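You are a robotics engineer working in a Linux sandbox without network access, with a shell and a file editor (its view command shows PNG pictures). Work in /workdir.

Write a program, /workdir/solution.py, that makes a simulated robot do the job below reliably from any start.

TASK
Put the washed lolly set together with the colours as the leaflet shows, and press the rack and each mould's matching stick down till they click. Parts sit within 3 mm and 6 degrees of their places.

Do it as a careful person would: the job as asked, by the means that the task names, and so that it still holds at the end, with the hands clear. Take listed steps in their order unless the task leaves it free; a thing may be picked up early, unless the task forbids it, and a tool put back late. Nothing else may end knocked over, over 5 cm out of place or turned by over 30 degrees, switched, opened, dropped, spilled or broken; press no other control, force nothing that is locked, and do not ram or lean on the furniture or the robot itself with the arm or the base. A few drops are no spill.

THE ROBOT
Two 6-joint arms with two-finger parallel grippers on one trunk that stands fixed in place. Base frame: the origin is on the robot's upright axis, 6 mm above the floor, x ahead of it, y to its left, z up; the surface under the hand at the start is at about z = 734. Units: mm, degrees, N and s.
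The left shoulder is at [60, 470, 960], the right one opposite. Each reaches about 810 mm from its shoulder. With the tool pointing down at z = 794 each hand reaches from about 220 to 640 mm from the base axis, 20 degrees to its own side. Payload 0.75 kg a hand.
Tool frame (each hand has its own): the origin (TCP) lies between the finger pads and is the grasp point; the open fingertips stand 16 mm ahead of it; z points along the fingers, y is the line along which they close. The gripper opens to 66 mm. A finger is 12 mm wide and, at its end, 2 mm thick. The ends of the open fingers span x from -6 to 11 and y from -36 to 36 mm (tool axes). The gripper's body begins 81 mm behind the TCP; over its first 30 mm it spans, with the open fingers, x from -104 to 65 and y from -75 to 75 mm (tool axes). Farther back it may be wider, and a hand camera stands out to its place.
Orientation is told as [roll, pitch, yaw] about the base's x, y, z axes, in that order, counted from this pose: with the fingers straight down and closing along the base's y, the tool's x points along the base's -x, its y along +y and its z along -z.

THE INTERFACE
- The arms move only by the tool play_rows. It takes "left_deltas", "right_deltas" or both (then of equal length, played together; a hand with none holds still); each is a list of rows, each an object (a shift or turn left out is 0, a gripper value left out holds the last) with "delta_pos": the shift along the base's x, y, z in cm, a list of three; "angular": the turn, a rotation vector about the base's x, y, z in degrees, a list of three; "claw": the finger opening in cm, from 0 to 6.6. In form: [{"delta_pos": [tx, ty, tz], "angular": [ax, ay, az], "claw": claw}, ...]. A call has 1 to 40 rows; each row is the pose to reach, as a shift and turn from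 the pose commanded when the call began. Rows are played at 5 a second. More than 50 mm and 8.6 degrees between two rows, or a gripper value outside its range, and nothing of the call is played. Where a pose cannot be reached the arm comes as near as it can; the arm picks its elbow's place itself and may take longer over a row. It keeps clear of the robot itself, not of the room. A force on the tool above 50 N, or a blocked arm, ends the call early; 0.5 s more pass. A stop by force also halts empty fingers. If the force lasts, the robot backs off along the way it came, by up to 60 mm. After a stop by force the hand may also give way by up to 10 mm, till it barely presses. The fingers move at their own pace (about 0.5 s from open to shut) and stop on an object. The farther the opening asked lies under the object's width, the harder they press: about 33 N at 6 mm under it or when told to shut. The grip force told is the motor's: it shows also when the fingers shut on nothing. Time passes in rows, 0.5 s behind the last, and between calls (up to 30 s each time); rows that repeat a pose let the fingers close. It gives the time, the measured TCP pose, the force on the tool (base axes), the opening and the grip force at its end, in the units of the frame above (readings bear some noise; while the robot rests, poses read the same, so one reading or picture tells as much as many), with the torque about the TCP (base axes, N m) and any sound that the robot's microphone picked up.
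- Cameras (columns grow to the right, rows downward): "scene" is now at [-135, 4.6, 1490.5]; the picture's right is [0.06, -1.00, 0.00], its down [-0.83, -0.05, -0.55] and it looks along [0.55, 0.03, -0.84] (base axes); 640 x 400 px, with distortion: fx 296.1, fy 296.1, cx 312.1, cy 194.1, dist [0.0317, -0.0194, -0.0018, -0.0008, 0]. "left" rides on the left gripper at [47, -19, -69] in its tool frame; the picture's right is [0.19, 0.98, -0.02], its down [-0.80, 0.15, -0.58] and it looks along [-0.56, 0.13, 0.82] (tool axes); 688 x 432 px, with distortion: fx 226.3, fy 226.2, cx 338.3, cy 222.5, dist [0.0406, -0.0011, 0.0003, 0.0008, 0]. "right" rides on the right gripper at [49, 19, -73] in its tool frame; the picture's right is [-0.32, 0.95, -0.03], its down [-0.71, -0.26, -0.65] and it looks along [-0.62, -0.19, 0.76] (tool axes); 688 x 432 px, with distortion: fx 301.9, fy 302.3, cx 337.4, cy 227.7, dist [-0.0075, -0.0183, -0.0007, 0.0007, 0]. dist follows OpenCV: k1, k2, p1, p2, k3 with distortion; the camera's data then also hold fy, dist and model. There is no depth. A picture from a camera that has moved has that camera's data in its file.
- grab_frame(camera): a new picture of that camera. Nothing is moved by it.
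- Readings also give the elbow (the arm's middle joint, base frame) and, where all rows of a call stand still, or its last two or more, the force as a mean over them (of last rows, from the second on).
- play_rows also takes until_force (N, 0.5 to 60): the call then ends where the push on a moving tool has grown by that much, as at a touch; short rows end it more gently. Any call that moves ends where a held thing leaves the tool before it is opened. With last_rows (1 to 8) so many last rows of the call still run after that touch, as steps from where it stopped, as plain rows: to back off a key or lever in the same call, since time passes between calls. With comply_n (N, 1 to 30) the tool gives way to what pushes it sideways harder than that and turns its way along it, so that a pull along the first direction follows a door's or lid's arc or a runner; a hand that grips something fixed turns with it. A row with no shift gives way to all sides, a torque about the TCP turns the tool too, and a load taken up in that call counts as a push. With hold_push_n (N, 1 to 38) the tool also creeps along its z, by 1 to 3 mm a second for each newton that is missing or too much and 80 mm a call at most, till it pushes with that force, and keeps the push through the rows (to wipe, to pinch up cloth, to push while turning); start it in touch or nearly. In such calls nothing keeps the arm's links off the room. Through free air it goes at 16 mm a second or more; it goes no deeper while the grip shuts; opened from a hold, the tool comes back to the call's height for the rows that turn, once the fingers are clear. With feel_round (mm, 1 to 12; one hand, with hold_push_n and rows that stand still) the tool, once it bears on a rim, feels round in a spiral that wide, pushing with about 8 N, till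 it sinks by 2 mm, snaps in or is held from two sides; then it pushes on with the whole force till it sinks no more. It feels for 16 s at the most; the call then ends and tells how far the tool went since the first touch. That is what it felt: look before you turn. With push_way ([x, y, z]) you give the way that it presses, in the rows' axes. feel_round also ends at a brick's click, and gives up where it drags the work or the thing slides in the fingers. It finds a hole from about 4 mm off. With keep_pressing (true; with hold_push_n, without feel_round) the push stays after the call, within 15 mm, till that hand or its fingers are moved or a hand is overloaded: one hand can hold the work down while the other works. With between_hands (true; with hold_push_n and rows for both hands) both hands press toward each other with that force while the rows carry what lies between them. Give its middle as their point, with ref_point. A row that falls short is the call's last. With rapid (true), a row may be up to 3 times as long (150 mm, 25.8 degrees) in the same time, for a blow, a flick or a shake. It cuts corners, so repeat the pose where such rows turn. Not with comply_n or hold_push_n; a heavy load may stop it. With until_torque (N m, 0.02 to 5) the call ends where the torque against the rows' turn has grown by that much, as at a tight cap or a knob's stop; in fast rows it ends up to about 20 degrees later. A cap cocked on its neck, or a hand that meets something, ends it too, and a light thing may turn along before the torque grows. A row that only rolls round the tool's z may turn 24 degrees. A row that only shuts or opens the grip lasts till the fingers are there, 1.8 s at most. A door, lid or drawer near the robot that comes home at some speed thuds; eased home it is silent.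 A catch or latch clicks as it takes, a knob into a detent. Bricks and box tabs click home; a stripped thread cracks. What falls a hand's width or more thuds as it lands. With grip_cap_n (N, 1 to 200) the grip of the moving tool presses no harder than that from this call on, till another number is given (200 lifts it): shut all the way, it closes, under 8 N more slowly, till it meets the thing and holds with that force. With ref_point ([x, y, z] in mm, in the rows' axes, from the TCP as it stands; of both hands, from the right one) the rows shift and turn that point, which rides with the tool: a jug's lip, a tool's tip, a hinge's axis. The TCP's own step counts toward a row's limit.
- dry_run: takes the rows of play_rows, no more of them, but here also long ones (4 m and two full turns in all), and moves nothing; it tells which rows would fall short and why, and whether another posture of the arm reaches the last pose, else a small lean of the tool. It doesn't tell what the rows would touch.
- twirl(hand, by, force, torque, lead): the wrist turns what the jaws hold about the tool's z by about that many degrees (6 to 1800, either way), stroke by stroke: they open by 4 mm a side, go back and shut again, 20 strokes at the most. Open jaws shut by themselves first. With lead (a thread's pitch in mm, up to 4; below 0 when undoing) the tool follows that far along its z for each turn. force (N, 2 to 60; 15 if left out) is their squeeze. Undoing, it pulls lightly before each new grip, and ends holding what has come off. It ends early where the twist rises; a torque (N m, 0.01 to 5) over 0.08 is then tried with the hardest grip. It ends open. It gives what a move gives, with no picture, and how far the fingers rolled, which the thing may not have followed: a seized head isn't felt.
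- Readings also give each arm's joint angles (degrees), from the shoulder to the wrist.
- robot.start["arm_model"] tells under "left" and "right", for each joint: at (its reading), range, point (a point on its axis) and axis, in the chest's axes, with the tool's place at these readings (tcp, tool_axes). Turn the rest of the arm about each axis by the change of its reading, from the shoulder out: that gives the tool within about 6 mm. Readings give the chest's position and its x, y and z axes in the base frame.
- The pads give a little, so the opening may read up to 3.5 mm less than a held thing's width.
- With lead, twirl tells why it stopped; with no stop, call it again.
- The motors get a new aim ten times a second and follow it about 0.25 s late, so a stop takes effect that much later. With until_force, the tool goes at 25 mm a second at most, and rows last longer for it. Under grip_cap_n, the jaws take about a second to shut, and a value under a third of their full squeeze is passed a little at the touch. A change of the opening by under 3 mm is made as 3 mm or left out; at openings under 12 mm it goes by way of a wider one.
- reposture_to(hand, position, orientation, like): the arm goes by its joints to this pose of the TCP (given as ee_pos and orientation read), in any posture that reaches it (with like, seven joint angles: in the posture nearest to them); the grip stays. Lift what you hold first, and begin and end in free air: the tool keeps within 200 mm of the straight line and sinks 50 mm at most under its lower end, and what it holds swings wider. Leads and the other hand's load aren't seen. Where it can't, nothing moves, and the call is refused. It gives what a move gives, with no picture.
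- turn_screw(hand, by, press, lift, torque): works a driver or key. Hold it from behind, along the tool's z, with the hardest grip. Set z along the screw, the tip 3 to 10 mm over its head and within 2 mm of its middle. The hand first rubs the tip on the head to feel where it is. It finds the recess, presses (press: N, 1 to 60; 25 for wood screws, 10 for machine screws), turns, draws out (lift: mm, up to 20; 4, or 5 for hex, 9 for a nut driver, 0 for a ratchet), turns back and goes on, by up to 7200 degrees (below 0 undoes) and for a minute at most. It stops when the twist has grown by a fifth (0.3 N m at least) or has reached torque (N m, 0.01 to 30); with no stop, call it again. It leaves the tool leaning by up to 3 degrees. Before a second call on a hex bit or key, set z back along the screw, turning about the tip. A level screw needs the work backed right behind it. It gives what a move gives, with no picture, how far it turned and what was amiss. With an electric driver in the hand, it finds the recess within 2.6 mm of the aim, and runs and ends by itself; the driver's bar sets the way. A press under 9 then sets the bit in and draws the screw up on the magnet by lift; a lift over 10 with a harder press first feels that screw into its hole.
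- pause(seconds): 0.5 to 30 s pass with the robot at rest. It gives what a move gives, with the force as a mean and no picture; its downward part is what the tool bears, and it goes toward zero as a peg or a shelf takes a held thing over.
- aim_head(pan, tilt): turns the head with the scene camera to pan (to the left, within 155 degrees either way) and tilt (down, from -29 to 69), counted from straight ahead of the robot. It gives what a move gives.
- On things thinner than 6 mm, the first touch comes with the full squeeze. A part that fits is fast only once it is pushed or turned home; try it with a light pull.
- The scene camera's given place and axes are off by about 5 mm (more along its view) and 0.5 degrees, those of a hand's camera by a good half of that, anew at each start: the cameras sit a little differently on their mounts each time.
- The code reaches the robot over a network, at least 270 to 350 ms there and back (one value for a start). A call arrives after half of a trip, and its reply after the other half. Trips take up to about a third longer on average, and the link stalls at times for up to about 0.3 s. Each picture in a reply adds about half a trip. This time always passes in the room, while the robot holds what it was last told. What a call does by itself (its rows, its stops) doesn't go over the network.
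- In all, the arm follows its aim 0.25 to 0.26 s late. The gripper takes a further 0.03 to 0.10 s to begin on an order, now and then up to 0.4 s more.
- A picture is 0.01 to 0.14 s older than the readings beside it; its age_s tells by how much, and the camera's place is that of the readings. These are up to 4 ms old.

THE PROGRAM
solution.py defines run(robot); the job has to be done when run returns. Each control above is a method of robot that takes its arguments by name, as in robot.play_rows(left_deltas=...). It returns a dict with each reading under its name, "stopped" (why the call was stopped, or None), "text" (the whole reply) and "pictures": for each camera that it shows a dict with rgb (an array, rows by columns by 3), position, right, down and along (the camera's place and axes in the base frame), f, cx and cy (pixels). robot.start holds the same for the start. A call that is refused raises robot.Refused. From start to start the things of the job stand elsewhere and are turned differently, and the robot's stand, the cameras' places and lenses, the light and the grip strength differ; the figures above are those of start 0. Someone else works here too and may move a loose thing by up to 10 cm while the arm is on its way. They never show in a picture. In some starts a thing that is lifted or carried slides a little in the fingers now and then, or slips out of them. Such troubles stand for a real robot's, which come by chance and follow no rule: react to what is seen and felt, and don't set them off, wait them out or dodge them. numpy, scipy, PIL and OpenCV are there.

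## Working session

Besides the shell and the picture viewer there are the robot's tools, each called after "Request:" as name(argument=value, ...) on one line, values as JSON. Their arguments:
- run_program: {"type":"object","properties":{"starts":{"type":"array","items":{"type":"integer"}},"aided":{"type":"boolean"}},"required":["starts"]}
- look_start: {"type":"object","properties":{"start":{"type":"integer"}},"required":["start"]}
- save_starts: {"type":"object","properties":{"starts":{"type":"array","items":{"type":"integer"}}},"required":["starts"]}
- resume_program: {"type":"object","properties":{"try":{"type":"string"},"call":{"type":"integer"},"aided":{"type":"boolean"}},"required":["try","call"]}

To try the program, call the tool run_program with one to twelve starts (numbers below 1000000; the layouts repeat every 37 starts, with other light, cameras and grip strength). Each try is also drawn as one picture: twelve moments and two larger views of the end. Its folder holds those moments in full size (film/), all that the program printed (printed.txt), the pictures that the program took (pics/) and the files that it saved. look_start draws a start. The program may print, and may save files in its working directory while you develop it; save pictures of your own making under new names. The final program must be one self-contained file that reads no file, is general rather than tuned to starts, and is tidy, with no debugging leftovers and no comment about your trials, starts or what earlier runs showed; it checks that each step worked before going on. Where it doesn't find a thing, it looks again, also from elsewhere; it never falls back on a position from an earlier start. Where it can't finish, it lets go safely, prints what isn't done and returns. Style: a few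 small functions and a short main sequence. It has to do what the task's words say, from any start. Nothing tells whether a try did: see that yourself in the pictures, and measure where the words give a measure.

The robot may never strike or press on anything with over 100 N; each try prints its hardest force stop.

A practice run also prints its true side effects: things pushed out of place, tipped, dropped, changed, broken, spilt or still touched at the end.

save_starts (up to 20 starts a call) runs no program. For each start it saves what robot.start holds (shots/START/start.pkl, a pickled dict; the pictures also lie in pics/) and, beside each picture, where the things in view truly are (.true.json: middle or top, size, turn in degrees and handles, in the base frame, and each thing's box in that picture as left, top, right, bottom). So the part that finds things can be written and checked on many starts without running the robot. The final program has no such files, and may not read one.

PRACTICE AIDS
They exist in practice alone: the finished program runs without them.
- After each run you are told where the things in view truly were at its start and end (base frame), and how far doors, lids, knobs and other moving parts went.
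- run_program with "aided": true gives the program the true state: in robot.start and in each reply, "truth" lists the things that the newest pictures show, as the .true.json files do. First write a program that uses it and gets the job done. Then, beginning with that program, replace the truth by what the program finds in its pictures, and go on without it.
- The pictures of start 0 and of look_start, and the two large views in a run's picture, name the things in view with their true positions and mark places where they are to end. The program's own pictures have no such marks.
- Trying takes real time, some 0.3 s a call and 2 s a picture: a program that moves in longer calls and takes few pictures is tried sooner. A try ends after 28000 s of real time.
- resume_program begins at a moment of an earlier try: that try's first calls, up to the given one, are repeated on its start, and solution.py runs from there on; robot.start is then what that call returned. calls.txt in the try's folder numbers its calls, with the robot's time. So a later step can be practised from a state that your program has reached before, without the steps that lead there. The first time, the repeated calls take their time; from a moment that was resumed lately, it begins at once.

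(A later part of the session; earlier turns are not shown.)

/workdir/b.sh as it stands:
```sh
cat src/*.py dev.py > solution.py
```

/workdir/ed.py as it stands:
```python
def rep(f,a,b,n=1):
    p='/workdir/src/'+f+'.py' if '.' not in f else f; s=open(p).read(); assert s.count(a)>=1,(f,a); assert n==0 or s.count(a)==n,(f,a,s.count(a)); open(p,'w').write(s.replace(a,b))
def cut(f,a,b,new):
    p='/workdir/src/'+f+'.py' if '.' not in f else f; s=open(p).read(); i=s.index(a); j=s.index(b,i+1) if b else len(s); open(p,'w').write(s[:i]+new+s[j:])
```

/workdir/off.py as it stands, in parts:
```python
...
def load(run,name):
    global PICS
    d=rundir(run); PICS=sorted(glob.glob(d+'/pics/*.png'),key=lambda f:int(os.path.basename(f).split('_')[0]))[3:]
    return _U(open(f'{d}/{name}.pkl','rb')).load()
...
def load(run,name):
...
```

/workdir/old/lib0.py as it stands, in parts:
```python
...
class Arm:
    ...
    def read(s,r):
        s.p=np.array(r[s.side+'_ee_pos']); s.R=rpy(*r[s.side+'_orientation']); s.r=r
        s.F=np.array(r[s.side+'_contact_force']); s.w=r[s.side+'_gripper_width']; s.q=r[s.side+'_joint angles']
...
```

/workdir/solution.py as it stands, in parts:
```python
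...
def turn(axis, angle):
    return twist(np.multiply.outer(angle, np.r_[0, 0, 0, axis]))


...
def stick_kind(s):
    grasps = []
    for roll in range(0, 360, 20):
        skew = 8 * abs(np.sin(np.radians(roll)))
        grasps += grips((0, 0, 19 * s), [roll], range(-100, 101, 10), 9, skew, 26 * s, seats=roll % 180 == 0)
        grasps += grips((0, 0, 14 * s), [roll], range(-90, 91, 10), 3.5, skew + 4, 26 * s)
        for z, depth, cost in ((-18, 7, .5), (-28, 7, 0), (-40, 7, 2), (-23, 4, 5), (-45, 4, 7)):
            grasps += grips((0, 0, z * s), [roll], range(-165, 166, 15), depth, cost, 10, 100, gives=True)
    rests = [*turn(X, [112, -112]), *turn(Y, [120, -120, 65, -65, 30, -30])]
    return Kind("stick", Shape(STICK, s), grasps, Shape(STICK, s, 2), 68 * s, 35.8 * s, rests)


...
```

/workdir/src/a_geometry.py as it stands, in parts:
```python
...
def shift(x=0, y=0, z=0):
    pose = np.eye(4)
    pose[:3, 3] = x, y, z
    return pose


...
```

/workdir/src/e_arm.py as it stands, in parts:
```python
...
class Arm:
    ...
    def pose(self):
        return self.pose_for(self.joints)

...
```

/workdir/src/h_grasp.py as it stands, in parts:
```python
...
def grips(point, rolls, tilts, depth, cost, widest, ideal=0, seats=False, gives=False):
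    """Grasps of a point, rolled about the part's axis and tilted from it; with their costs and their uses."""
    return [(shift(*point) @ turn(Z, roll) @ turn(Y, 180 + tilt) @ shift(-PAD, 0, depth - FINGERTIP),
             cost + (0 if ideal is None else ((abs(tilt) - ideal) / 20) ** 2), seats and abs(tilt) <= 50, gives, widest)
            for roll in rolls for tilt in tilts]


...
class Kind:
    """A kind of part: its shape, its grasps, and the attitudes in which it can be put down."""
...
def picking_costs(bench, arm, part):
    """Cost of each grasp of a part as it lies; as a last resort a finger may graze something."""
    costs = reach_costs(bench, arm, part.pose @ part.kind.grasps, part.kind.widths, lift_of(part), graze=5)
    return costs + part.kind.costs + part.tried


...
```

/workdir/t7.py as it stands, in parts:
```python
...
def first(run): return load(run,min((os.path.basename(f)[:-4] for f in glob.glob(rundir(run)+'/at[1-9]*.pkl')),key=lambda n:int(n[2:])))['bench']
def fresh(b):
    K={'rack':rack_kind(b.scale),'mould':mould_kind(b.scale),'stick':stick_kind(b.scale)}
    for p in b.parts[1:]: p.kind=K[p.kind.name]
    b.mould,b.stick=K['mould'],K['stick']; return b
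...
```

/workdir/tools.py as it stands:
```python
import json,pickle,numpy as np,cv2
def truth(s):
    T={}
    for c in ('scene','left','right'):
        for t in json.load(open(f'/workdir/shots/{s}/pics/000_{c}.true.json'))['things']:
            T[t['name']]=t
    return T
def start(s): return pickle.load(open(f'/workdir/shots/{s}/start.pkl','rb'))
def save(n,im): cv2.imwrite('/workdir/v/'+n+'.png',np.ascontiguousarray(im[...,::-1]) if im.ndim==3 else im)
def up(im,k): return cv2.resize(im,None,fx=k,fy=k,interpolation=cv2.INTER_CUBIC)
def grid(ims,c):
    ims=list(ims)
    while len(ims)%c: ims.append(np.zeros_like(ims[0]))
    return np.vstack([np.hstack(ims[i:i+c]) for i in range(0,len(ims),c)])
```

```bash
cd /workdir && cat t7.py t12.py off.py; cat L.txt; OMP_NUM_THREADS=1 timeout 500 python t15.py
```

```text
# offline planner check: python t7.py run...
from off import *
def first(run): return load(run,min((os.path.basename(f)[:-4] for f in glob.glob(rundir(run)+'/at[1-9]*.pkl')),key=lambda n:int(n[2:])))['bench']
def fresh(b):
    K={'rack':rack_kind(b.scale),'mould':mould_kind(b.scale),'stick':stick_kind(b.scale)}
    for p in b.parts[1:]: p.kind=K[p.kind.name]
    b.mould,b.stick=K['mould'],K['stick']; return b
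if __name__=='__main__':
  for run in sys.argv[1:]:
    b=fresh(first(run)); b.brink=pickle.load(open(rundir(run)+'/brink.pk','rb')); t=time.time()
    def aside(p):
        c,a,i=cheapest(b,lambda a:picking_costs(b,a,p)+shifting_costs(b,a,p)); G,cr=resting_places(b,a,p); p.pose=G[0]; return f"{a.name[0].upper()}{c:.0f}/{cr:.0f}{p.middle()[:2].round()}"
    def show(p):
        if p.pose is None: return p.name[0]+'?'
        c,a,i=cheapest(b,lambda a:picking_costs(b,a,p)+onward_costs(b,a,p)); return f"{p.name[0]}{a.name[0].upper()}{c:.0f}{'g'*int(p.kind.gives[i])}"
    o=[run]+['ON:'+p.name+aside(p) for p in b.found([b.stand,b.rack]) if min(outside(x.points(),p.points()).min() for x in (b.stand,b.rack))<-2]+[show(b.rack)]
    b.rack.placed=True; b.rack.pose=nearest_turn(b.rack.homes()[0],WORKPLACE); b.update(b.rack,b.rack.pose)
    for row in (list(b.moulds),list(b.sticks)):
        while row:
            pl=plan_drag(b,7) if len(row)%3==0 else (None,[])
            if pl[1]:
                o.append(f"<{pl[0][-1,0,3]:.0f},{pl[0][-1,1,3]:.0f} {' '.join(p.name for p in pl[1])}>"); b.way=pl[0]
                for p in pl[1]: o.append(aside(p))
                pl=plan_drag(b,np.inf)
            if pl[0] is not None:
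                o.append(f"[{pl[0][-1,0,3]:.0f},{pl[0][-1,1,3]:.0f} i{b.inset(moved(pl[0][-1], b.stand.shape.core)).min():.0f} s{skew(pl[0][0]):.0f}>{skew(pl[0][-1]):.0f}]")
                b.update(b.rack,pl[0][-1]@b.rack.seat)
            row.sort(key=lambda p:awkwardness(b,p)+8*(p.seat[1,3]<0)); p=row.pop(0); o.append(show(p)+'f'*int(p.seat[1,3]<0)); p.placed=True; p.pose=p.homes()[0]
        o.append('|')
    print(' '.join(o),round(time.time()-t),flush=True)
from off import *
b=load('034_58','at602')['bench']; p=[p for p in b.parts if p.name=='purple stick'][0]; a=b.arms[1]; k=p.kind
print(p.pose, b.table, a.errors[0], b.block.min(0), b.block.max(0))
P=p.pose@k.grasps; J=a.joints_for(np.concatenate([P@APPROACH[:,None],[shift(*lift_of(p))@P]])); L=leeway(J)
balls=a.balls(J[:-1],k.widths+SPARE); G=b.gaps(balls).min((1,3))
o=np.argsort(-np.minimum(L[:4].min(0),G[0]*2+2))[:25]
for i in o: print(i,P[i,:3,2].round(2),P[i,:3,1].round(2),(k.grasps[i]@[PAD,0,16,1])[:3].round(),'w',round(k.widths[i]),'L',L[:,i].round(),'q',J[0,i].round(),'gaps',G[:,i].round(1))
for name,kw,r,n in recs('034_58'):
    print([(j['range']) for j in r['arm_model']['right']['joints']] if 'joints' in r['arm_model']['right'] else r['arm_model']['right']); break
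import pickle,sys,glob,os,time
from tools import *
for f in sorted(glob.glob('/workdir/src/*.py')): exec(compile(open(f).read(),f,'exec'))
np.set_printoptions(precision=2,suppress=True,linewidth=220)
def rgb(v): return np.uint8(v.image.clip(0,255))
def draw(v,sh,P,size=300,pad=16):
    pts,_,_,out=sh.outline(moved(inv(P),v.pose[:3,3])); u=v.pixels(moved(P,pts)); ok=(u>0).all(1)&(u<v.free.shape[::-1]).all(1)
    if ok.sum()<2: return np.zeros((size,size,3),'u1')
    c=(u[ok].max(0)+u[ok].min(0))/2; k=size/(np.ptp(u[ok],axis=0).max()+pad)
    A=np.array([[k,0,size/2-k*c[0]],[0,k,size/2-k*c[1]]]); im=cv2.warpAffine(rgb(v),A,(size,size),flags=cv2.INTER_CUBIC)
    for p,o,b in zip(u*k+A[:,2],out,v.shows(moved(P,pts))): cv2.circle(im,tuple(np.round(p*8).clip(-1e5,1e5).astype(int)),6,(128,128,128) if not b else (0,255,255) if o else (255,0,255),-1,cv2.LINE_AA,3)
    return im
def label(im,t): cv2.putText(im,t,(2,14),0,.45,(255,255,255),1,cv2.LINE_AA); return im
def _vs(s,d):
    f=PICS[d['k']-1]; View.__init__(s,{**d['meta'],'rgb':cv2.imread(f)[...,::-1].copy()}); im=s.image
    s.__dict__.update(d); s.image=im; s.file=f; s.free=cv2.imdecode(np.frombuffer(d['free'],'u1'),-1)
def _vc(s):
    v=View.__new__(View); v.__dict__.update(s.__dict__); return v
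View.__setstate__=_vs; View.__copy__=_vc
_SH={}
def _ss(s,a):
    if a not in _SH: _SH[a]=Shape(globals()[a[0]],*a[1:])
    s.__dict__.update(_SH[a].__dict__); s.args=a
Shape.__setstate__=_ss
import zlib
class _U(pickle.Unpickler):
    def persistent_load(s,p):
        if p[0]=='robot': return None
        if p[0]=='class': return globals()[p[1]]
        return cKDTree(np.frombuffer(zlib.decompress(p[1]),'i2').reshape(-1,3))
def rundir(run): return glob.glob('/workdir/runs/'+run.replace('_start','_').replace('_','_start'))[0]
def load(run,name):
    global PICS
    d=rundir(run); PICS=sorted(glob.glob(d+'/pics/*.png'),key=lambda f:int(os.path.basename(f).split('_')[0]))[3:]
    return _U(open(f'{d}/{name}.pkl','rb')).load()
def recs(run):
    f=open(rundir(run)+'/rec.pkl','rb')
    while 1:
        try: yield pickle.load(f)
        except EOFError: break
_load=load
def load(run,name):
    d=_load(run,name); b=d.get('bench')
    def up(c): return c if not c or len(c)==5 else min(COLOURS.values(),key=lambda k:abs(k.pale-c[2])+abs(k.vivid-c[3]))._replace(hue=c[0])
    if b: b.__dict__.setdefault('way',WORKPLACE[None])
    if 'colour' in d: d['colour']=up(d['colour'])
    for p in b.parts if b else []: p.colour=up(p.colour); p.__dict__.setdefault('clicks_before',0)
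    if b and 'feared' in b.__dict__ or b and not hasattr(b,'spread') or b and any(isinstance(p.tried,list) for p in b.parts):
        if 'feared' not in b.__dict__:
            P=b.clutter.data; f=((P[:,0]-240)%15==0)&((P[:,1]+700)%15==0)&((P[:,2]-863)%15==0)&(P[:,2]>860); b.clutter=cKDTree(P[~f])
        b.__dict__.pop('feared',0); b.spread=b.spread[ConvexHull(b.spread[:,:2]).vertices] if hasattr(b,'spread') else None
        for p in b.parts: p.tried=0
        if hasattr(b,'stick'): b.stick.__dict__.update(stick_kind(b.scale).__dict__); b.mould.__dict__.update(mould_kind(b.scale).__dict__)
    return d
033_37 034_75 033_39 033_40 033_41 033_42 033_43 034_44 034_45 032_9 034_47 030_11 032_49 032_50 033_14 034_52 031_16 031_17 031_18 034_56 031_20 034_58 033_59 031_23 031_24 031_25 033_63 034_64 032_28 032_29 034_67 030_31 032_32 034_70 033_71 034_72 034_73
0 blade z-18 r289 k0 t66 d-1.0 w36 L-0.6 gap 2.2 ball r18 [25. -2.] [ 0.53  0.54 -0.65] [ 32.  69.  41.  26.  24. -57.]
0 blade z-20 r290 k-0 t64 d-1.0 w25 L-0.6 gap 0.7 ball r18 [26. -1.] [ 0.54  0.56 -0.63] [ 32.  69.  42.  29.  22. -60.]
0 blade z-18 r292 k-0 t65 d-0.9 w34 L0.3 gap -0.4 ball r18 [24.  1.] [ 0.57  0.53 -0.63] [ 33.  68.  44.  24.  20. -56.]
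0 blade z-19 r292 k-0 t66 d-1.8 w27 L0.3 gap 1.2 ball r18 [26.  2.] [ 0.57  0.52 -0.64] [ 33.  68.  43.  22.  20. -54.]
0 blade z-24 r131 k-22 t-71 d-1.2 w34 L-0.8 gap -0.9 ball r25 [23. 20.] [ 0.7   0.34 -0.63] [ 38.  69.  42. -28.  22. 149.]
0 blade z-25 r121 k-11 t-69 d-1.3 w9 L-0.6 gap -1.2 ball r29 [28. 19.] [ 0.62  0.43 -0.65] [ 35.  69.  41.  -1.  21. 135.]
0 cap z2 r287 k0 t73 d-1.3 w49 L-0.4 gap 5.5 ball r11 [21. -8.] [ 0.47  0.48 -0.74] [ 32.  69.  39.  18.  33. -48.]
0 cap z2 r287 k-0 t72 d-1.7 w49 L0.5 gap 4.4 ball r11 [22. -7.] [ 0.49  0.48 -0.73] [ 32.  68.  41.  18.  30. -49.]
0 cap z1 r288 k0 t73 d-0.4 w49 L-0.0 gap 3.6 ball r11 [21. -5.] [ 0.5   0.47 -0.73] [ 32.  69.  40.  16.  30. -47.]
0 cap z4 r289 k-27 t77 d0.2 w45 L-0.7 gap 6.4 ball r1 [22.  9.] [ 0.56  0.33 -0.76] [35. 69. 38. -5. 33. -0.]
0 cap z1 r279 k-13 t69 d-1.7 w48 L-0.4 gap 6.4 ball r18 [ 20. -16.] [ 0.45  0.54 -0.71] [ 30.  69.  40.  28.  32. -44.]
0 cap z1 r282 k-26 t71 d-1.1 w41 L0.9 gap 6.2 ball r1 [23.  4.] [ 0.53  0.44 -0.72] [ 33.  68.  42.  10.  28. -15.]
0 handle z13 r281 k0 t71 d-2.0 w22 L-0.6 gap 5.9 ball r2 [ 24. -25.] [ 0.39  0.54 -0.74] [ 29.  69.  39.  29.  37. -58.]
0 handle z16 r285 k0 t76 d-0.7 w23 L0.1 gap 5.6 ball r1 [ 24. -11.] [ 0.44  0.45 -0.78] [ 31.  68.  39.  16.  36. -47.]
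0 handle z15 r287 k0 t76 d-1.0 w23 L1.2 gap 5.3 ball r1 [24. -8.] [ 0.47  0.43 -0.77] [ 32.  67.  42.  13.  33. -45.]
0 handle z13 r284 k-11 t74 d-0.4 w50 L1.0 gap 6.0 ball r9 [21. -6.] [ 0.48  0.45 -0.75] [ 32.  67.  42.  15.  32. -35.]
0 handle z13 r280 k-13 t72 d-0.7 w50 L0.9 gap 5.6 ball r18 [ 19. -15.] [ 0.45  0.5  -0.74] [ 30.  68.  42.  24.  32. -40.]
0 handle z18 r278 k-21 t73 d2.6 w55 L-0.1 gap 5.3 ball r18 [ 12. -16.] [ 0.44  0.48 -0.76] [ 30.  69.  40.  21.  34. -31.]
0 end z24 r101 k0 t-76 d-2.0 w24 L0.7 gap 4.8 ball r1 [ 16. -22.] [ 0.38  0.48 -0.79] [ 29.  68.  41.  23.  38. 127.]
0 end z22 r279 k0 t73 d-0.7 w24 L-0.7 gap 4.5 ball r18 [ 16. -28.] [ 0.37  0.53 -0.76] [ 28.  69.  39.  29.  39. -58.]
0 end z28 r96 k-0 t-69 d-1.6 w23 L0.6 gap 4.1 ball r1 [ 10. -19.] [ 0.34  0.6  -0.73] [ 26.  68.  44.  41.  38. 111.]
0 end z22 r106 k17 t-83 d-0.2 w27 L-0.9 gap 4.9 ball r1 [14. -5.] [ 0.45  0.32 -0.83] [ 33.  69.  36.   3.  41. 162.]
0 end z22 r286 k-20 t81 d0.2 w28 L-0.4 gap 4.7 ball r1 [12. -3.] [ 0.48  0.34 -0.81] [ 33.  69.  38.   2.  38. -15.]
0 end z29 r275 k-21 t74 d-1.7 w27 L0.3 gap 4.4 ball r1 [  3. -18.] [ 0.37  0.49 -0.79] [ 29.  68.  40.  24.  39. -32.]
-11 blade z-21 r313 k0 t62 d-0.7 w29 L-0.7 gap -15.8 ball r18 [19. 37.] [ 0.8   0.41 -0.43] [  38.   69.   53. -118.   13.   79.]
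-11 blade z-21 r312 k-0 t65 d-0.5 w23 L-0.9 gap -16.5 ball r18 [20. 38.] [ 0.8   0.37 -0.47] [ 39.  69.  50. -92.  14.  54.]
-11 blade z-16 r133 k0 t-63 d0.6 w41 L-0.3 gap -26.1 ball r29 [19. 36.] [ 0.8   0.4  -0.44] [  38.   69.   55. -121.   13.  -98.]
-11 blade z-16 r299 k7 t57 d1.6 w49 L-0.3 gap -10.5 ball r18 [21.  5.] [ 0.6   0.61 -0.52] [  32.   69.   50.   77.   12. -118.]
-11 blade z-21 r314 k4 t65 d-0.9 w31 L-0.6 gap -14.6 ball r18 [19. 39.] [ 0.8   0.38 -0.47] [ 39.  69.  51. -96.  13.  53.]
-11 blade z-22 r306 k-10 t63 d-1.6 w14 L-0.3 gap -15.2 ball r18 [21. 31.] [ 0.79  0.4  -0.46] [  38.   69.   52. -104.   12.   76.]
-11 cap z3 r286 k0 t68 d-1.6 w49 L0.2 gap 1.0 ball r18 [17. -9.] [ 0.49  0.53 -0.69] [ 31.  68.  45.  30.  26. -61.]
-11 cap z3 r290 k0 t72 d0.2 w49 L-0.6 gap 1.0 ball r11 [17. -3.] [ 0.52  0.45 -0.72] [ 33.  69.  42.  14.  27. -45.]
-11 cap z1 r287 k-0 t68 d-1.3 w49 L0.1 gap 0.6 ball r18 [16. -7.] [ 0.5   0.54 -0.68] [ 31.  68.  44.  30.  25. -61.]
-11 cap z2 r289 k-19 t76 d-1.8 w46 L-0.8 gap 6.2 ball r1 [19.  6.] [ 0.56  0.36 -0.74] [ 35.  69.  40.  -2.  29. -11.]
-11 cap z4 r286 k-14 t71 d-1.9 w48 L0.7 gap 4.6 ball r18 [18. -2.] [ 0.53  0.46 -0.71] [ 32.  68.  45.  14.  25. -32.]
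-11 cap z1 r291 k-8 t74 d-1.9 w49 L0.2 gap 4.1 ball r11 [19.  4.] [ 0.56  0.41 -0.72] [ 34.  68.  43.   4.  25. -28.]
-11 handle z18 r287 k-0 t76 d-1.6 w23 L0.4 gap 4.9 ball r1 [15. -9.] [ 0.47  0.43 -0.77] [ 32.  68.  43.  14.  31. -46.]
-11 handle z17 r291 k0 t80 d-0.2 w23 L-0.8 gap 3.0 ball r1 [17. -0.] [ 0.51  0.35 -0.79] [ 34.  69.  40.   1.  34. -34.]
-11 handle z16 r290 k0 t74 d-0.8 w23 L1.5 gap 2.9 ball r11 [16. -4.] [ 0.51  0.43 -0.74] [ 32.  67.  46.  13.  26. -45.]
-11 handle z13 r283 k-28 t74 d-1.9 w54 L0.9 gap 6.7 ball r1 [3. 4.] [ 0.52  0.41 -0.75] [ 33.  68.  44.   8.  28. -12.]
-11 handle z17 r281 k-21 t73 d-1.7 w53 L0.8 gap 6.5 ball r1 [ 5. -6.] [ 0.48  0.45 -0.76] [ 31.  68.  44.  17.  30. -26.]
-11 handle z12 r292 k-23 t79 d-1.0 w54 L-0.2 gap 5.5 ball r1 [10. 12.] [ 0.59  0.3  -0.75] [ 36.  69.  42. -11.  30.   1.]
-11 end z25 r100 k0 t-72 d-1.5 w24 L-0.2 gap 4.1 ball r1 [  6. -28.] [ 0.37  0.53 -0.76] [ 28.  69.  43.  32.  35. 118.]
-11 end z28 r99 k-0 t-71 d-1.8 w24 L0.4 gap 3.5 ball r1 [  3. -25.] [ 0.37  0.55 -0.75] [ 27.  68.  45.  36.  34. 114.]
-11 end z22 r100 k0 t-73 d-1.4 w24 L-0.5 gap 2.7 ball r29 [  8. -27.] [ 0.38  0.53 -0.76] [ 28.  69.  42.  30.  36. 120.]
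-11 end z24 r276 k-19 t73 d0.2 w26 L-0.8 gap 5.5 ball r1 [  0. -17.] [ 0.4   0.5  -0.77] [ 29.  69.  41.  25.  35. -35.]
-11 end z31 r281 k-22 t77 d-1.5 w27 L1.0 gap 4.6 ball r1 [ 1. -9.] [ 0.44  0.4  -0.8 ] [ 31.  67.  44.  13.  34. -22.]
-11 end z23 r278 k-29 t72 d-1.1 w28 L1.8 gap 4.0 ball r18 [ 2. -7.] [ 0.48  0.45 -0.75] [ 31.  67.  47.  18.  28. -20.]
```

```bash
cd /workdir && cat > t16.py <<'E'
from t7 import *
E=[]
for run in open('L.txt').read().split()[:20]:
    b=first(run); E+=[np.r_[a.errors[0],b.table] for a in b.arms]
E=np.array(E)
for nm in ('first','at602'):
  b=fresh(first('034_58') if nm=='first' else load('034_58',nm)['bench']); p=[p for p in b.parts if p.name=='purple stick'][0]; a=b.arms[1]; s=b.scale
  t0=b.table; blk=b.block.copy(); cl=b.clutter.data.copy(); b.parts=[p]; P0=p.pose.copy(); e0=a.errors.copy()
  R=np.add.outer((90,270),range(-30,31,10)).ravel(); T=np.multiply.outer((1,-1),range(60,86,5)).ravel()
  for z,d in ((14,3.5),(16,3.5),(14,2),(16,2),(18,2),(16,1),(16,0)):
    p.kind=Kind('stick',p.shape,grips((0,0,z*s),R,T,d,0,26*s)); o=[]; rng=np.random.default_rng(0)
    for k in range(16):
        e=E[rng.integers(len(E))] if k else np.r_[e0[0],t0]; a.errors[0]=e[:6]; dz=e[6]-t0
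        b.table,b.block,b.clutter,p.pose=t0+dz,blk+dz*Z,cKDTree(cl+dz*Z),shift(z=dz)@P0
        o.append(picking_costs(b,a,p).min())
    print(nm,z,d,len(p.kind.grasps),np.round(o),flush=True)
E
OMP_NUM_THREADS=1 timeout 560 python t16.py; sed -n 1,200p src/b_shapes.py | grep -n -A12 '^STICK'
```

```text
first 14 3.5 168 [417.  55. 418. 419. 418.  56. 418.  56. 419.  57. 419. 418.  54. 419. 418.  57.]
first 16 3.5 168 [ 84.  82.  84. 493.  84.  83. 493.  83. 494.  84. 494.  84.  81. 493. 493.  84.]
first 14 2 168 [ 50.  48.  50. 294.  50.  49. 294.  49. 295.  50. 295.  50.  48. 294. 294.  50.]
first 16 2 168 [ 61.  60.  62. 394.  61.  60.  63.  60.  62.  61. 396.  62.  59. 394.  63.  61.]
first 18 2 168 [ 82.  81.  82. 477.  82.  81.  83.  81.  83.  82.  84.  82.  64. 477.  83.  82.]
first 16 1 168 [ 54.  53.  55. 322.  54.  53.  56.  53.  55.  54.  56.  55.  46. 322.  55.  54.]
first 16 0 168 [50. 49. 50. 52. 50. 49. 51. 49. 51. 50. 52. 50. 42. 52. 51. 50.]
at602 14 3.5 168 [64. 62. 64. inf 64. 63. 65. 63. 64. 63. inf 64. 62. inf 65. 64.]
at602 16 3.5 168 [69. 66. 70. 72. 70. 67. 71. 69. 70. 69. 71. 70. 65. 72. 71. 69.]
at602 14 2 168 [57. 56. 57. 60. 57. 56. 58. 56. 58. 57. 59. 57. 55. 60. 58. 57.]
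at602 16 2 168 [61. 60. 61. 63. 61. 60. 62. 60. 61. 60. 62. 61. 51. 63. 62. 61.]
at602 18 2 168 [64. 54. 65. 69. 64. 63. 68. 63. 67. 64. 68. 65. 53. 69. 68. 64.]
at602 16 1 168 [57. 56. 57. 58. 57. 56. 58. 56. 57. 56. 58. 57. 49. 58. 58. 57.]
at602 16 0 168 [53. 49. 54. 55. 54. 49. 54. 53. 54. 53. 55. 54. 47. 55. 54. 53.]
108:STICK = [Loft([(-51.7, 2.9, 2.9), (-50.2, 3.9, 3.9), (-6.8, 3.9, 3.9)]),
109-         Loft([(-6.8, 16.4, 10.4), (-3.8, 18.3, 11.9), (0, 18.3, 11.9)], 3.6),
110-         Loft([(0, 23.8, 17.5), (4, 23.8, 17.5)], 3.6),
111-         Loft([(4, 9, 5.9), (22, 11.7, 5.9), (30, 11.9, 6), (35.8, 9, 4.5)], 3.7)]
112-BLOCK_SIZES = (200, 115, 30), (200, 30, 115), (115, 30, 200)  # of the sticks' block, on each of its faces
113-
114-
115-def box(length, width, height):
116-    """A box with rings all over its sides and its top, which lies at z = 5."""
117-    sides = [(z, length / 2, width / 2) for z in range(5 - height, 5, 6)]
118-    return [Loft(sides + [(5 + d / 1e3, length / 2 - d, width / 2 - d) for d in range(0, width // 2, 5)], Loft.SQUARE)]
119-
120-
```

```bash
cd /workdir && cat src/e_arm.py src/f_bench.py
```

```text
class Mishap(Exception):
    """A step did not work out."""


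def eased(rows):
    return (1 - np.cos(np.arange(1, rows + 1) / rows * np.pi)) / 2


def between(start, end, shares):
    """Poses at these shares of the straight way from one pose to another."""
    return start @ twist(np.outer(shares, untwist(inv(start) @ end)))


class Arm:
    """One arm. Its readings are off by constant errors, and its joints trail their aim by their friction's slack."""

    STIFFNESS = np.array([2500, 4800, 4200, 1000, 1500, 500])  # N mm for a degree of each joint

    def __init__(self, robot, name):
        self.robot, self.name, self.side = robot, name, 1 if name == "left" else -1
        self.errors = np.zeros((3, 6))  # of the joints, of the camera's mount, of the arm's foot
        self.other = self.load = self.hold = self.grasp = None  # hold is the pose of the load in the tool's frame
        self.clicks, self.balance = 0, 1
        self.note(robot.start)
        self.mount = inv(self.read) @ View(robot.start["pictures"][name]).pose
        self.sight = frame(self.mount[:3, 3], (12, 0, FINGERTIP) - self.mount[:3, 3], X)  # past the open fingers
        self.rest = frame((310, 470 * self.side, 1060), -Z, -X)
        self.claw = 66
        self.restart()

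    def restart(self):
        """Takes up the aim of an arm that stands where it was stopped; its joints sag a little from that aim."""
        self.aim, self.falling = tool_pose(self.side, self.joints - (0, 1.05, .3, 0, 0, 0)), np.zeros(6, bool)

    def note(self, reply):
        self.read, angles = shift(*reply[self.name + "_ee_pos"]), reply[self.name + "_orientation"]
        self.read[:3, :3] = Rotation.from_euler("xyz", angles, degrees=True).as_matrix() * (-1, 1, -1)
        self.width, self.force = reply[self.name + "_gripper_width"], np.array(reply[self.name + "_contact_force"])
        self.joints = joint_angles(self.side, self.read)
        if self.load:
            self.load.pose = self.pose @ self.hold

    def foot(self):
        return shift(*shoulder(self.side)) @ twist(self.errors[2]) @ shift(*-shoulder(self.side))

    def joints_for(self, pose):
        return joint_angles(self.side, inv(self.foot()) @ pose) - self.errors[0]

    def pose_for(self, joints):
        return self.foot() @ tool_pose(self.side, joints + self.errors[0])

    def eye_for(self, joints):
        return self.pose_for(joints) @ self.mount @ twist(self.errors[1])

    @property
    def pose(self):
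        return self.pose_for(self.joints)

    def balls(self, joints=None, width=None):
        """Balls that fill the arm as it stands, or at other joint angles and openings."""
        joints = self.joints if joints is None else joints
        elbow, _, tool = (self.foot() @ link for link in links(self.side, joints + self.errors[0]))
        forearm = moved_balls(elbow, np.array([(0, 0, z, 38.) for z in range(0, FOREARM, 45)]))
        upper_arm = forearm[..., :1, :] + np.c_[.2:1:.2] * (np.r_[shoulder(self.side), 55] - forearm[..., :1, :])
        hand = moved_balls(tool, hand_balls(max(self.width, self.claw) if width is None else width))
        return np.concatenate([hand, forearm, upper_arm], -2)

    def bodies(self):
        return [ball[:3] + ball[3] * BALL for ball in self.balls()]

    def look(self):
        return self.aligned(self.picture())

    def picture(self):
        view = View(self.robot.grab_frame(camera=self.name)["pictures"][self.name])
        view.joints, view.width = joint_angles(self.side, view.pose @ inv(self.mount)), self.width
        return view.behind(self.other.bodies())

    def aligned(self, view):
        """A picture of this hand with the camera's true pose and the fingers masked."""
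        view.pose, view.balance = self.eye_for(view.joints), self.balance
        return view.behind(moved(self.pose_for(view.joints), finger_bodies(view.width)))

    def play(self, aims):
        """Commands these poses, with more between them where a row would be too long."""
        counts = [int(np.divide(apart(*pair), (46, 8)).max()) + 1 for pair in zip([self.aim, *aims], aims)]
        aims = np.concatenate([between(start, end, np.arange(1, count + 1) / count)
                               for start, end, count in zip([self.aim, *aims], aims, counts)])
        for part in np.array_split(aims, (len(aims) + 39) // 40):
            rows = [{"delta_pos": list((aim - self.aim)[:3, 3] / 10), "angular": list(untwist(aim @ inv(self.aim))[3:]),
                     "claw": min(self.claw, 66) / 10} for aim in part]
            try:
                reply = self.robot.play_rows(**{self.name + "_deltas": rows})
            except self.robot.Refused as refusal:
                raise Mishap(f"the {self.name} arm refuses: {refusal}")
            self.note(reply)
            self.aim = part[-1]
            self.clicks += reply["text"].count("snap") - reply["text"].count("pop")
            for arm in (self, self.other) if reply["stopped"] else ():
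                arm.note(reply)
                arm.restart()
            if reply["stopped"] or "out of reach" in reply["text"]:
                raise Mishap(f"the {self.name} arm stopped: {reply['stopped'] or 'out of reach'}")
            if self.load and self.width < 2.5:
                raise Mishap(f"the {self.load.name} has slipped out")

    def slack(self, joints):
        """How far each joint's aim has to turn back before the joint follows."""
        reach = norm((links(self.side, joints)[1][:3, 3] - shoulder(self.side))[:2])
        return np.array([.22, .0046 * reach, .85, .2, .4, .15])

    def reckon(self, lag):
        """Takes the joints' aim to be off by this lag, so that further moves make up for it."""
        self.aim = tool_pose(self.side, joint_angles(self.side, self.aim) + lag)

    def follow(self, path, touching=False):
        """Moves through these joint angles, aiming beyond them by each joint's slack."""
        if path[-1][2] < min(JOINT_LOW[2] - 6, self.joints[2] + .1):
            raise Mishap(f"the {self.name} arm is too short")
        aims, last = [], self.joints
        for joints in path:
            going = np.abs(joints - last) > .03
            self.falling, last = np.where(going, joints < last, self.falling), np.where(going, joints, last)
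            aims.append(joints - self.falling * self.slack(joints))
        self.play(tool_pose(self.side, aims + aims[-1:]))
        if not touching:
            if apart(self.pose, self.pose_for(path[-1]))[0] > 9: print('  LAG', self.name, self.pose[:3, 3] - self.pose_for(path[-1])[:3, 3], len(path), self.force, REC.n)  # dev
            held_up = apart(self.pose, self.pose_for(path[-1]))[0] > 20 or self.force[2] > 13
            self.reckon((self.joints - path[-1]) / (2 if held_up else 1))
            if held_up:
                raise Mishap(f"the {self.name} arm is held up")

    def swing(self, route, pace=1.0, touching=False):
        """Moves along a route of joint angles at a steady pace of the tool."""
        poses = tool_pose(self.side, route)
        rows = np.cumsum([0] + [np.divide(apart(*pair), (26, 4.6)).max() + 1e-3 for pair in zip(poses, poses[1:])])
        steps = rows[-1] * eased(int(rows[-1] / pace) + 2)
        self.follow(np.array([np.interp(steps, rows, angles) for angles in route.T]).T, touching)

    def slide(self, goal, pace=12, touching=False):
        """Moves the tool straight to a pose, by about `pace` mm a row."""
        rows = int(np.multiply(apart(self.pose, goal), (1, 4)).max() / pace) + 1
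        self.follow(self.joints_for(between(self.pose, goal, eased(rows))), touching)

    def settle(self, goal, within, point=np.eye(4)):
        """Nudges the joints until a point that rides with the tool is at its goal; shuns turning stiff joints back."""
        def error(joints):
            pose = self.pose_for(joints) @ point
            return np.r_[(pose - goal)[:3, 3], untwist(pose @ inv(goal))[3:]] / within

        lag = np.zeros(6)
        for count in range(12):
            joints, miss = self.joints, error(self.joints)
            if apart(self.pose_for(joints + lag), self.pose)[0] > 14:
                self.reckon(-lag)
                raise Mishap(f"something is in the {self.name} hand's way")
            if norm(miss) < 1 + (count / 5) ** 2:
                return
            slopes = np.array([error(joints + nudge) - miss for nudge in NUDGES[1:]]) * 100
            cost = np.full(6, .5)
            for _ in range(3):
                step = -np.linalg.solve(slopes @ slopes.T + np.diag(cost), slopes @ miss)
                cost[((step < 0) != self.falling) & (np.abs(step) < .2 * self.slack(joints))] = 1e4
            self.follow([joints + .85 * step])
            lag += self.joints - joints - .85 * step

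    def press(self, goal):
        """Pushes straight down to a pose, harder and harder where it sticks, until a click; then eases off."""
        self.falling, force, clicks = self.joints_for(goal) < self.joints_for(shift(z=10) @ goal), 0, self.clicks
        slack, height = self.falling * self.slack(self.joints), (self.pose - goal)[2, 3]
        level = height
        while self.clicks <= clicks and force < 35 and norm(self.force) < 40:
            level = max(level - 5, 11) if height > 13 else max(height - 4, -2)  # so a jerk ends short of the seat
            aim = self.joints_for(shift(z=level) @ goal) - slack
            lever = (tool_pose(self.side, self.joints + NUDGES[1:]) - self.read)[:, 2, 3] / np.radians(.01)
            self.play([tool_pose(self.side, aim - lever * force / self.STIFFNESS)] * 2)
            print('   push', force, (self.pose - goal)[:3, 3], self.force.round())  # dev
            height, before = (self.pose - goal)[2, 3], height
            force += 2 * (level <= 11 and height > before - 1.5)
        self.play([tool_pose(self.side, self.joints - slack)])

    def grip(self, claw):
        self.claw = claw
        self.play([self.aim] * 2)


# ---------------------------------------------------------------- what stands on the table, and ways around it


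WORKPLACE = shift(370, 0) @ turn(Z, -90)  # where both arms reach all six holes, with the back row away from the robot


class Part:
    """A piece of the set; `match` tells how surely it was seen at its pose."""

    def __init__(self, kind, pose, colour=None, match=1.0):
        self.kind, self.shape, self.name = kind, kind.shape, kind.name
        self.pose, self.colour, self.match = pose, colour, match
        self.base = self.seat = None  # the part that it belongs on, and its pose in that part's frame
        self.placed, self.to_press, self.clicks_before = False, bool(kind.crown), 0
        self.tried = 0  # what each grasp costs more since one like it has been tried
        self.watched = []  # joint angles from which a hand has watched it go to its seat

    def homes(self):
        return self.base.pose @ self.seat @ turn(Z, [0, 180])

    def points(self):
        return moved(self.pose, self.shape.points)

    def middle(self):
        return moved(self.pose, self.shape.middle)

    def miss(self):
        """How far the part's rim lies from where it belongs, as a shift and a turn."""
        rim = shift(z=self.shape.points[self.kind.top.wanted, 2].min())
        return untwist(inv(nearest_turn(self.homes()[0], self.pose) @ rim) @ self.pose @ rim)

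    def visible_shape(self):
        return self.kind.top if self.base and norm(self.miss()[:3]) < 14 else self.shape


class Bench:
    """The arms, the parts of the set, the table's height, and points on everything else that stands there."""

    DECK = np.array([200, 900, 833])  # upper front corner of the robot's own body

    def __init__(self, robot):
        self.robot, self.arms = robot, (Arm(robot, "left"), Arm(robot, "right"))
        self.arms[0].other, self.arms[1].other = self.arms[::-1]
        self.table, self.scale, self.balance, self.middle = 738, 1.0, 1, 0  # rough values until they are measured
        self.stand = self.rack = self.mould = self.stick = None  # two parts and two kinds of parts
        self.parts, self.moulds, self.sticks, self.block = [], [], [], np.zeros((0, 3))
        self.clutter, self.spread = cKDTree(self.block), None  # spread: the corners of the area where the parts lay
        self.way, self.brink = WORKPLACE[None], None  # poses that are kept free for the stand; the table's front edge

    def overview(self):
        view = View(self.robot.grab_frame(camera="scene")["pictures"]["scene"], self.balance)
        return view.behind(self.arms[0].bodies() + self.arms[1].bodies())

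    def points(self, without=()):
        return np.vstack([self.block] + [part.points() for part in self.found(without)])

    def screen(self):
        """Points on the sticks' block, as far as it stands so high that it hides things."""
        return self.block[self.block[:, 2] > self.table + 36]

    def inset(self, points):
        """How far points lie behind the table's front edge."""
        return moved(inv(self.brink), points)[..., 0]

    def found(self, without=()):
        return [part for part in self.parts if part.pose is not None and part not in without]

    def clicks(self):
        return sum(arm.clicks for arm in self.arms)

    def clicked(self, part):
        """Whether a part has clicked, if it has to; a click since its turn began is its own."""
        part.to_press &= self.clicks() <= part.clicks_before
        return not part.to_press

    def holder(self, part):
        return next((arm for arm in self.arms if arm.load is part), None)

    def update(self, part, pose):
        """Notes where a part has been seen; what is fixed to the rack goes with it."""
        part.pose, part.match = pose if part.pose is None else nearest_turn(pose, part.pose), 1.0
        if self.holder(part):
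            self.holder(part).hold = inv(self.holder(part).pose) @ part.pose
        if part is self.rack and part.placed:
            self.stand.pose = part.pose @ inv(part.seat)
            for other in self.parts:
                if other.placed and other.base is part:
                    other.pose = other.homes()[0]

    def feared(self, places):
        """How far places lie from where unseen things may stand: tall ones behind the parts, and at first low ones."""
        x, y, z = np.moveaxis(places - self.table * Z, -1, 0)
        gaps = np.maximum((630 - y ** 2 / 1500 - x) / np.hypot(1, y / 750), z - 305)
        if self.spread is None:
            return np.minimum(gaps, np.maximum(z - 125, 240 - x))
        near, mapped = gaps < 80, np.vstack([self.spread, shoulder(1), shoulder(-1)])
        gaps[near] = np.max([gaps[near], 35 - outside(mapped, places[near]), 140 - z[near]], 0)
        return gaps

    def gaps(self, balls, without=()):
        """Gaps of each ball: to the parts, the table and the robot's body; to the clutter; to what is feared."""
        centres, radii = balls[..., :3], balls[..., 3]
        known, clutter = (tree.query(centres, distance_upper_bound=80)[0]
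                          for tree in (cKDTree(self.points(without)), self.clutter))
        known = np.min([known, centres[..., 2] - self.table, norm((centres - self.DECK).clip(0), axis=-1) - 25], 0)
        return np.array([known, clutter, self.feared(centres)]) - radii


def route_gaps(bench, arm, route):
    """Places of the balls of the arm and its load at each step of a route, and their gaps to each kind of obstacle."""
    balls = arm.balls(route)
    if arm.load:
        core = arm.load.shape.core
        balls = np.concatenate([balls, moved_balls(arm.pose_for(route) @ arm.hold, np.insert(core, 3, 2, 1))], 1)
    return balls[..., :3], np.array([*bench.gaps(balls, [arm.load]), gaps_between(balls, arm.other.balls()) - 10])


def shortfall(bench, arm, route):
    """The share of its margin that a route lacks at worst; near the ends a ball may keep as close as it is there."""
    places, gaps = route_gaps(bench, arm, route)
    margins = np.minimum(*(gaps[:, [end]] - 3 + .15 * norm(places - places[end], axis=-1) for end in (0, -1)))
    return ((margins.clip(max=20) - gaps) / margins.clip(8, 20)).max()


# what is added to the joint angles half way: first the arm is raised more and more, then it swerves in all ways
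SWERVES = np.random.default_rng(0).normal((0, -.5, 0, 0, 0, 0), (1, 1, 1, 2, 2, 2), (90, 6)) * np.c_[6:24:.2]
DETOURS = np.vstack([np.outer((0, 5, 10, 18, 28, 40), (0, -1, 0, 0, 0, 0)), SWERVES])


def clear_route(bench, arm, pose):
    """Joint angles on a way to this tool pose that keeps clear of everything; None if there is none."""
    direct = arm.joints + np.outer(np.r_[0, eased(40)], arm.joints_for(pose) - arm.joints)
    least, best = .4, None
    for detour in DETOURS if leeway(direct[-1]) > -6 else ():
        route = direct + np.outer(np.sin(np.linspace(0, np.pi, len(direct))), detour)
        route = route.clip(np.minimum(direct, JOINT_LOW), np.maximum(direct, JOINT_HIGH))
        if (lack := shortfall(bench, arm, route)) < least:
            least, best = lack, route
        if least <= 0:
            break
    if least > 0: print('  ROUTE', arm.name, round(least, 2), REC.n); dump(f'route{REC.n}', bench=bench, arm=arm, pose=pose)  # dev
    return best


def travel(bench, arm, *poses):
    """Takes the tool through free air to the first of these poses that it can; an empty other hand makes way."""
    for pose in poses:
        route = clear_route(bench, arm, pose)
        if not arm.other.load and (route is None or gap_between(arm.balls(route[-1]), arm.other.balls()) < 15):
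            way = clear_route(bench, arm.other, arm.other.rest)
            if way is not None:
                arm.other.swing(way)
                route = clear_route(bench, arm, pose)
        if route is not None:
            return arm.swing(route)
    raise Mishap(f"the {arm.name} arm finds no free way")


def withdraw(bench):
    for arm in bench.arms:
        travel(bench, arm, arm.rest)


# ---------------------------------------------------------------- looking

SIGHTS = combined(turn(Z, np.arange(0, 360, 30)), turn(Y, [168, 152, 136, 120]), turn(Z, np.arange(0, 360, 30)))


def viewpoints(bench, arm, target, distance, sights=SIGHTS):
    """Joint angles in free air at which the camera sees the target beside its fingers, and the lines of sight."""
    lines = sights[:, :3, 2]
    screened = cKDTree(bench.screen()).query(target - lines[:, None] * np.c_[24:200:6])[0].min(1) < 12
    for farther in range(0, 121, 40):
        joints = arm.joints_for(shift(*target) @ sights @ shift(z=-distance - farther) @ inv(arm.sight))
        good = (leeway(joints) > 6) & ~screened
        if good.any():
            balls = arm.balls(joints[good], 66)
            from_other = gap_between(balls, arm.other.balls()) if arm.other.load else np.inf
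            good[good] = (bench.gaps(balls).min((0, 2)) > 22) & (from_other > 30)
        if good.any():
            break
    return joints[good], lines[good]


def look_around(bench, arm, target, distance, count):
    """Views of a place from different sides, as far as the arm finds any."""
    (joints, lines), views = viewpoints(bench, arm, target, distance), []
    arm.claw = 66
    while len(joints) and len(views) < count:
        costs = norm(joints - arm.joints, axis=1) + 150 * lines[:, 2]
        travel(bench, arm, *arm.pose_for(joints[np.argsort(costs)[:4]]))
        views.append(arm.look())
        fresh = lines @ unit(target - views[-1].pose[:3, 3]) < np.cos(np.radians(24))
        joints, lines = joints[fresh], lines[fresh]
    return views


def varied_pictures(bench, arm, target, distance, count):
    """Pictures of a place in postures that differ much, taken in the order that turns the wrist least."""
    joints = viewpoints(bench, arm, target, distance)[0]
    joints = joints[(leeway(joints) > 12) & (np.abs(joints[:, 5] - 50) < 110) & (np.abs(joints[:, 3]) < 70)]
    spread, chosen = joints / joints.std(0), [0]
    while len(chosen) <= min(count, len(joints)):
        chosen.append(cdist(spread, spread[chosen[1:] or chosen]).min(1).argmax())
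    for goal in sorted(joints[chosen[1:]], key=lambda angles: angles[5]):
        travel(bench, arm, arm.pose_for(goal))
        yield arm.picture()


def survey_pictures(bench, arm):
    """Pictures from a zigzag path over the table on this arm's side of the middle."""
    steps = np.arange(300, 730, 60)
    for i, x in enumerate([*steps, *steps[::-1]]):
        place = shift(x, bench.middle + arm.side * ((330 if i < len(steps) else 140) + 55 * (-1) ** i), bench.table)
        heading = np.degrees(np.arctan2(*(place[:3, 3] - shoulder(arm.side))[1::-1]))
        sights = turn(Z, heading) @ turn(Y, np.arange(176, 125, -4)) @ turn(Z, .7 * heading)
        for joints in viewpoints(bench, arm, place[:3, 3], 330, sights)[0][:1]:
            travel(bench, arm, arm.pose_for(joints))
            yield arm.picture()


def rack_sightings(bench, arm, pictures, rack):
    """Joint angles, and the pose before the camera that a rack of the usual size would have, for each picture of it."""
    shape = Shape(RACK, seen_above=4)
    for view in map(arm.aligned, pictures):
        if view.shows(moved(rack, shape.core)).mean() > .7:
            guess, = flat_guesses([view], shape, bench.table, 1)
            pose, match = fit([view], shape, nearest_turn(guess, rack), None, (8, 5, 3, 2, 1.4, 1, 1), 3 * FREE)
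            if match > .78 and apart(pose, rack)[0] < 70:
                yield view.joints, inv(view.pose) @ pose


def nearest_turn(pose, other):
    """The pose or its half turn, whichever lies nearer to the other; all parts look the same both ways."""
    return pose if pose[:3, 0] @ other[:3, 0] > 0 else pose @ turn(Z, 180)


def calibrate(bench, sightings, rack):
    """Finds the arms' errors, the set's scale and the rack's pose that make all sightings of the rack agree."""
    usual = np.tile([1, 1, 1, 3, 2, 3, 2, 2, 4, .2, .2, .2, 2.5, 2.5, .5, .3, .3, .01], 2)

    def misses(values):
        pose, misses = rack @ shift(*values[:3]) @ turn(Z, values[3]), []
        for arm, errors, seen in zip(bench.arms, values[5:].reshape(2, 3, 6), sightings):
            arm.errors, (joints, poses) = errors, map(np.array, zip(*seen))
            poses[:, :3, 3] *= 1 + values[4] / 100
            misses += [untwist(miss) * (5, 5, 5, 20, 20, 20) for miss in inv(pose) @ arm.eye_for(joints) @ poses]
        return np.array(misses)

    values, sound = np.zeros(41), slice(None)
    for _ in range(2):
        values = least_squares(lambda values: np.r_[misses(values)[sound].ravel(), values[5:] / usual], values,
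                               loss="soft_l1", f_scale=3).x
        sound = norm(misses(values), axis=1) < 12
    print('CAL', [len(s) for s in sightings], (~sound).sum(), misses(values)[sound].std(0), values[:5])  # dev
    if sound.mean() < .7:
        misses(0 * values)
        raise Mishap("the pictures of the rack don't agree")
    bench.scale, bench.table = 1 + values[4] / 100, rack[2, 3] + values[2]
    return rack @ shift(*values[:3]) @ turn(Z, values[3])


def spot_rack(bench):
    """The rack's rough pose and the head camera's view of it; the head turns until it shows."""
    for pan in (20, -20, 0, 0):
        view = bench.overview()
        rack, match = find_flat([view], Shape(RACK, seen_above=4), bench.table, FLAT + (20, 20, 60, 0, 0, 0))
        if match > .75:
            ray = (rack - view.pose)[:3, 3]
            return shift(*ray * (bench.table - rack[2, 3]) / ray[2]) @ rack, view
        bench.robot.aim_head(pan=pan, tilt=55)
    raise Mishap("the rack is not in sight")


def first_looks(bench, arm, rack):
    """One hand's pictures of the table and of the rack, and its sightings of the rack in them."""
    pictures = list(survey_pictures(bench, arm))
    for distance in (295, 345, 320):
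        pictures += varied_pictures(bench, arm, rack[:3, 3], distance, 8)
        sightings = list(rack_sightings(bench, arm, pictures, rack))
        if len(sightings) >= 8:
            break
    travel(bench, arm, arm.rest)
    if len(sightings) < 4:
        raise Mishap(f"the {arm.name} hand's camera doesn't make out the rack")
    return pictures, sightings


def take_bearings(bench):
    """Calibrates both arms on the rack; gives the rack's pose and views of the whole table."""
    withdraw(bench)
    rack, view = spot_rack(bench)
    bench.middle = rack[1, 3]
    pictures, sightings = zip(*[first_looks(bench, arm, rack) for arm in bench.arms])
    rack = calibrate(bench, sightings, rack)
    plate = moved(rack, lattice(range(-80, 81, 10), (-54, -6, 6, 54), [5]).reshape(-1, 3) * bench.scale)
    bench.balance = white_balance([view], plate)
    for arm, views in zip(bench.arms, pictures):
        arm.balance = white_balance(map(arm.aligned, views), plate)
    return rack, [arm.aligned(view) for arm, views in zip(bench.arms, pictures) for view in views]
```

```bash
cd /workdir && python - <<'E'
from ed import *
rep('h_grasp','''    rests = [*turn(X, [112, -112])''','''    rolls, tilts = np.add.outer((90, 270), range(-30, 31, 10)), np.outer((1, -1), range(60, 86, 5))
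    grasps += grips((0, 0, 15 * s), rolls.ravel(), tilts.ravel(), 2, 16, 26 * s)  # a nip for the very end of the reach
    rests = [*turn(X, [112, -112])''')
E
sh b.sh; python -c "import ast;ast.parse(open('solution.py').read())"
```

```text
(no output)
```

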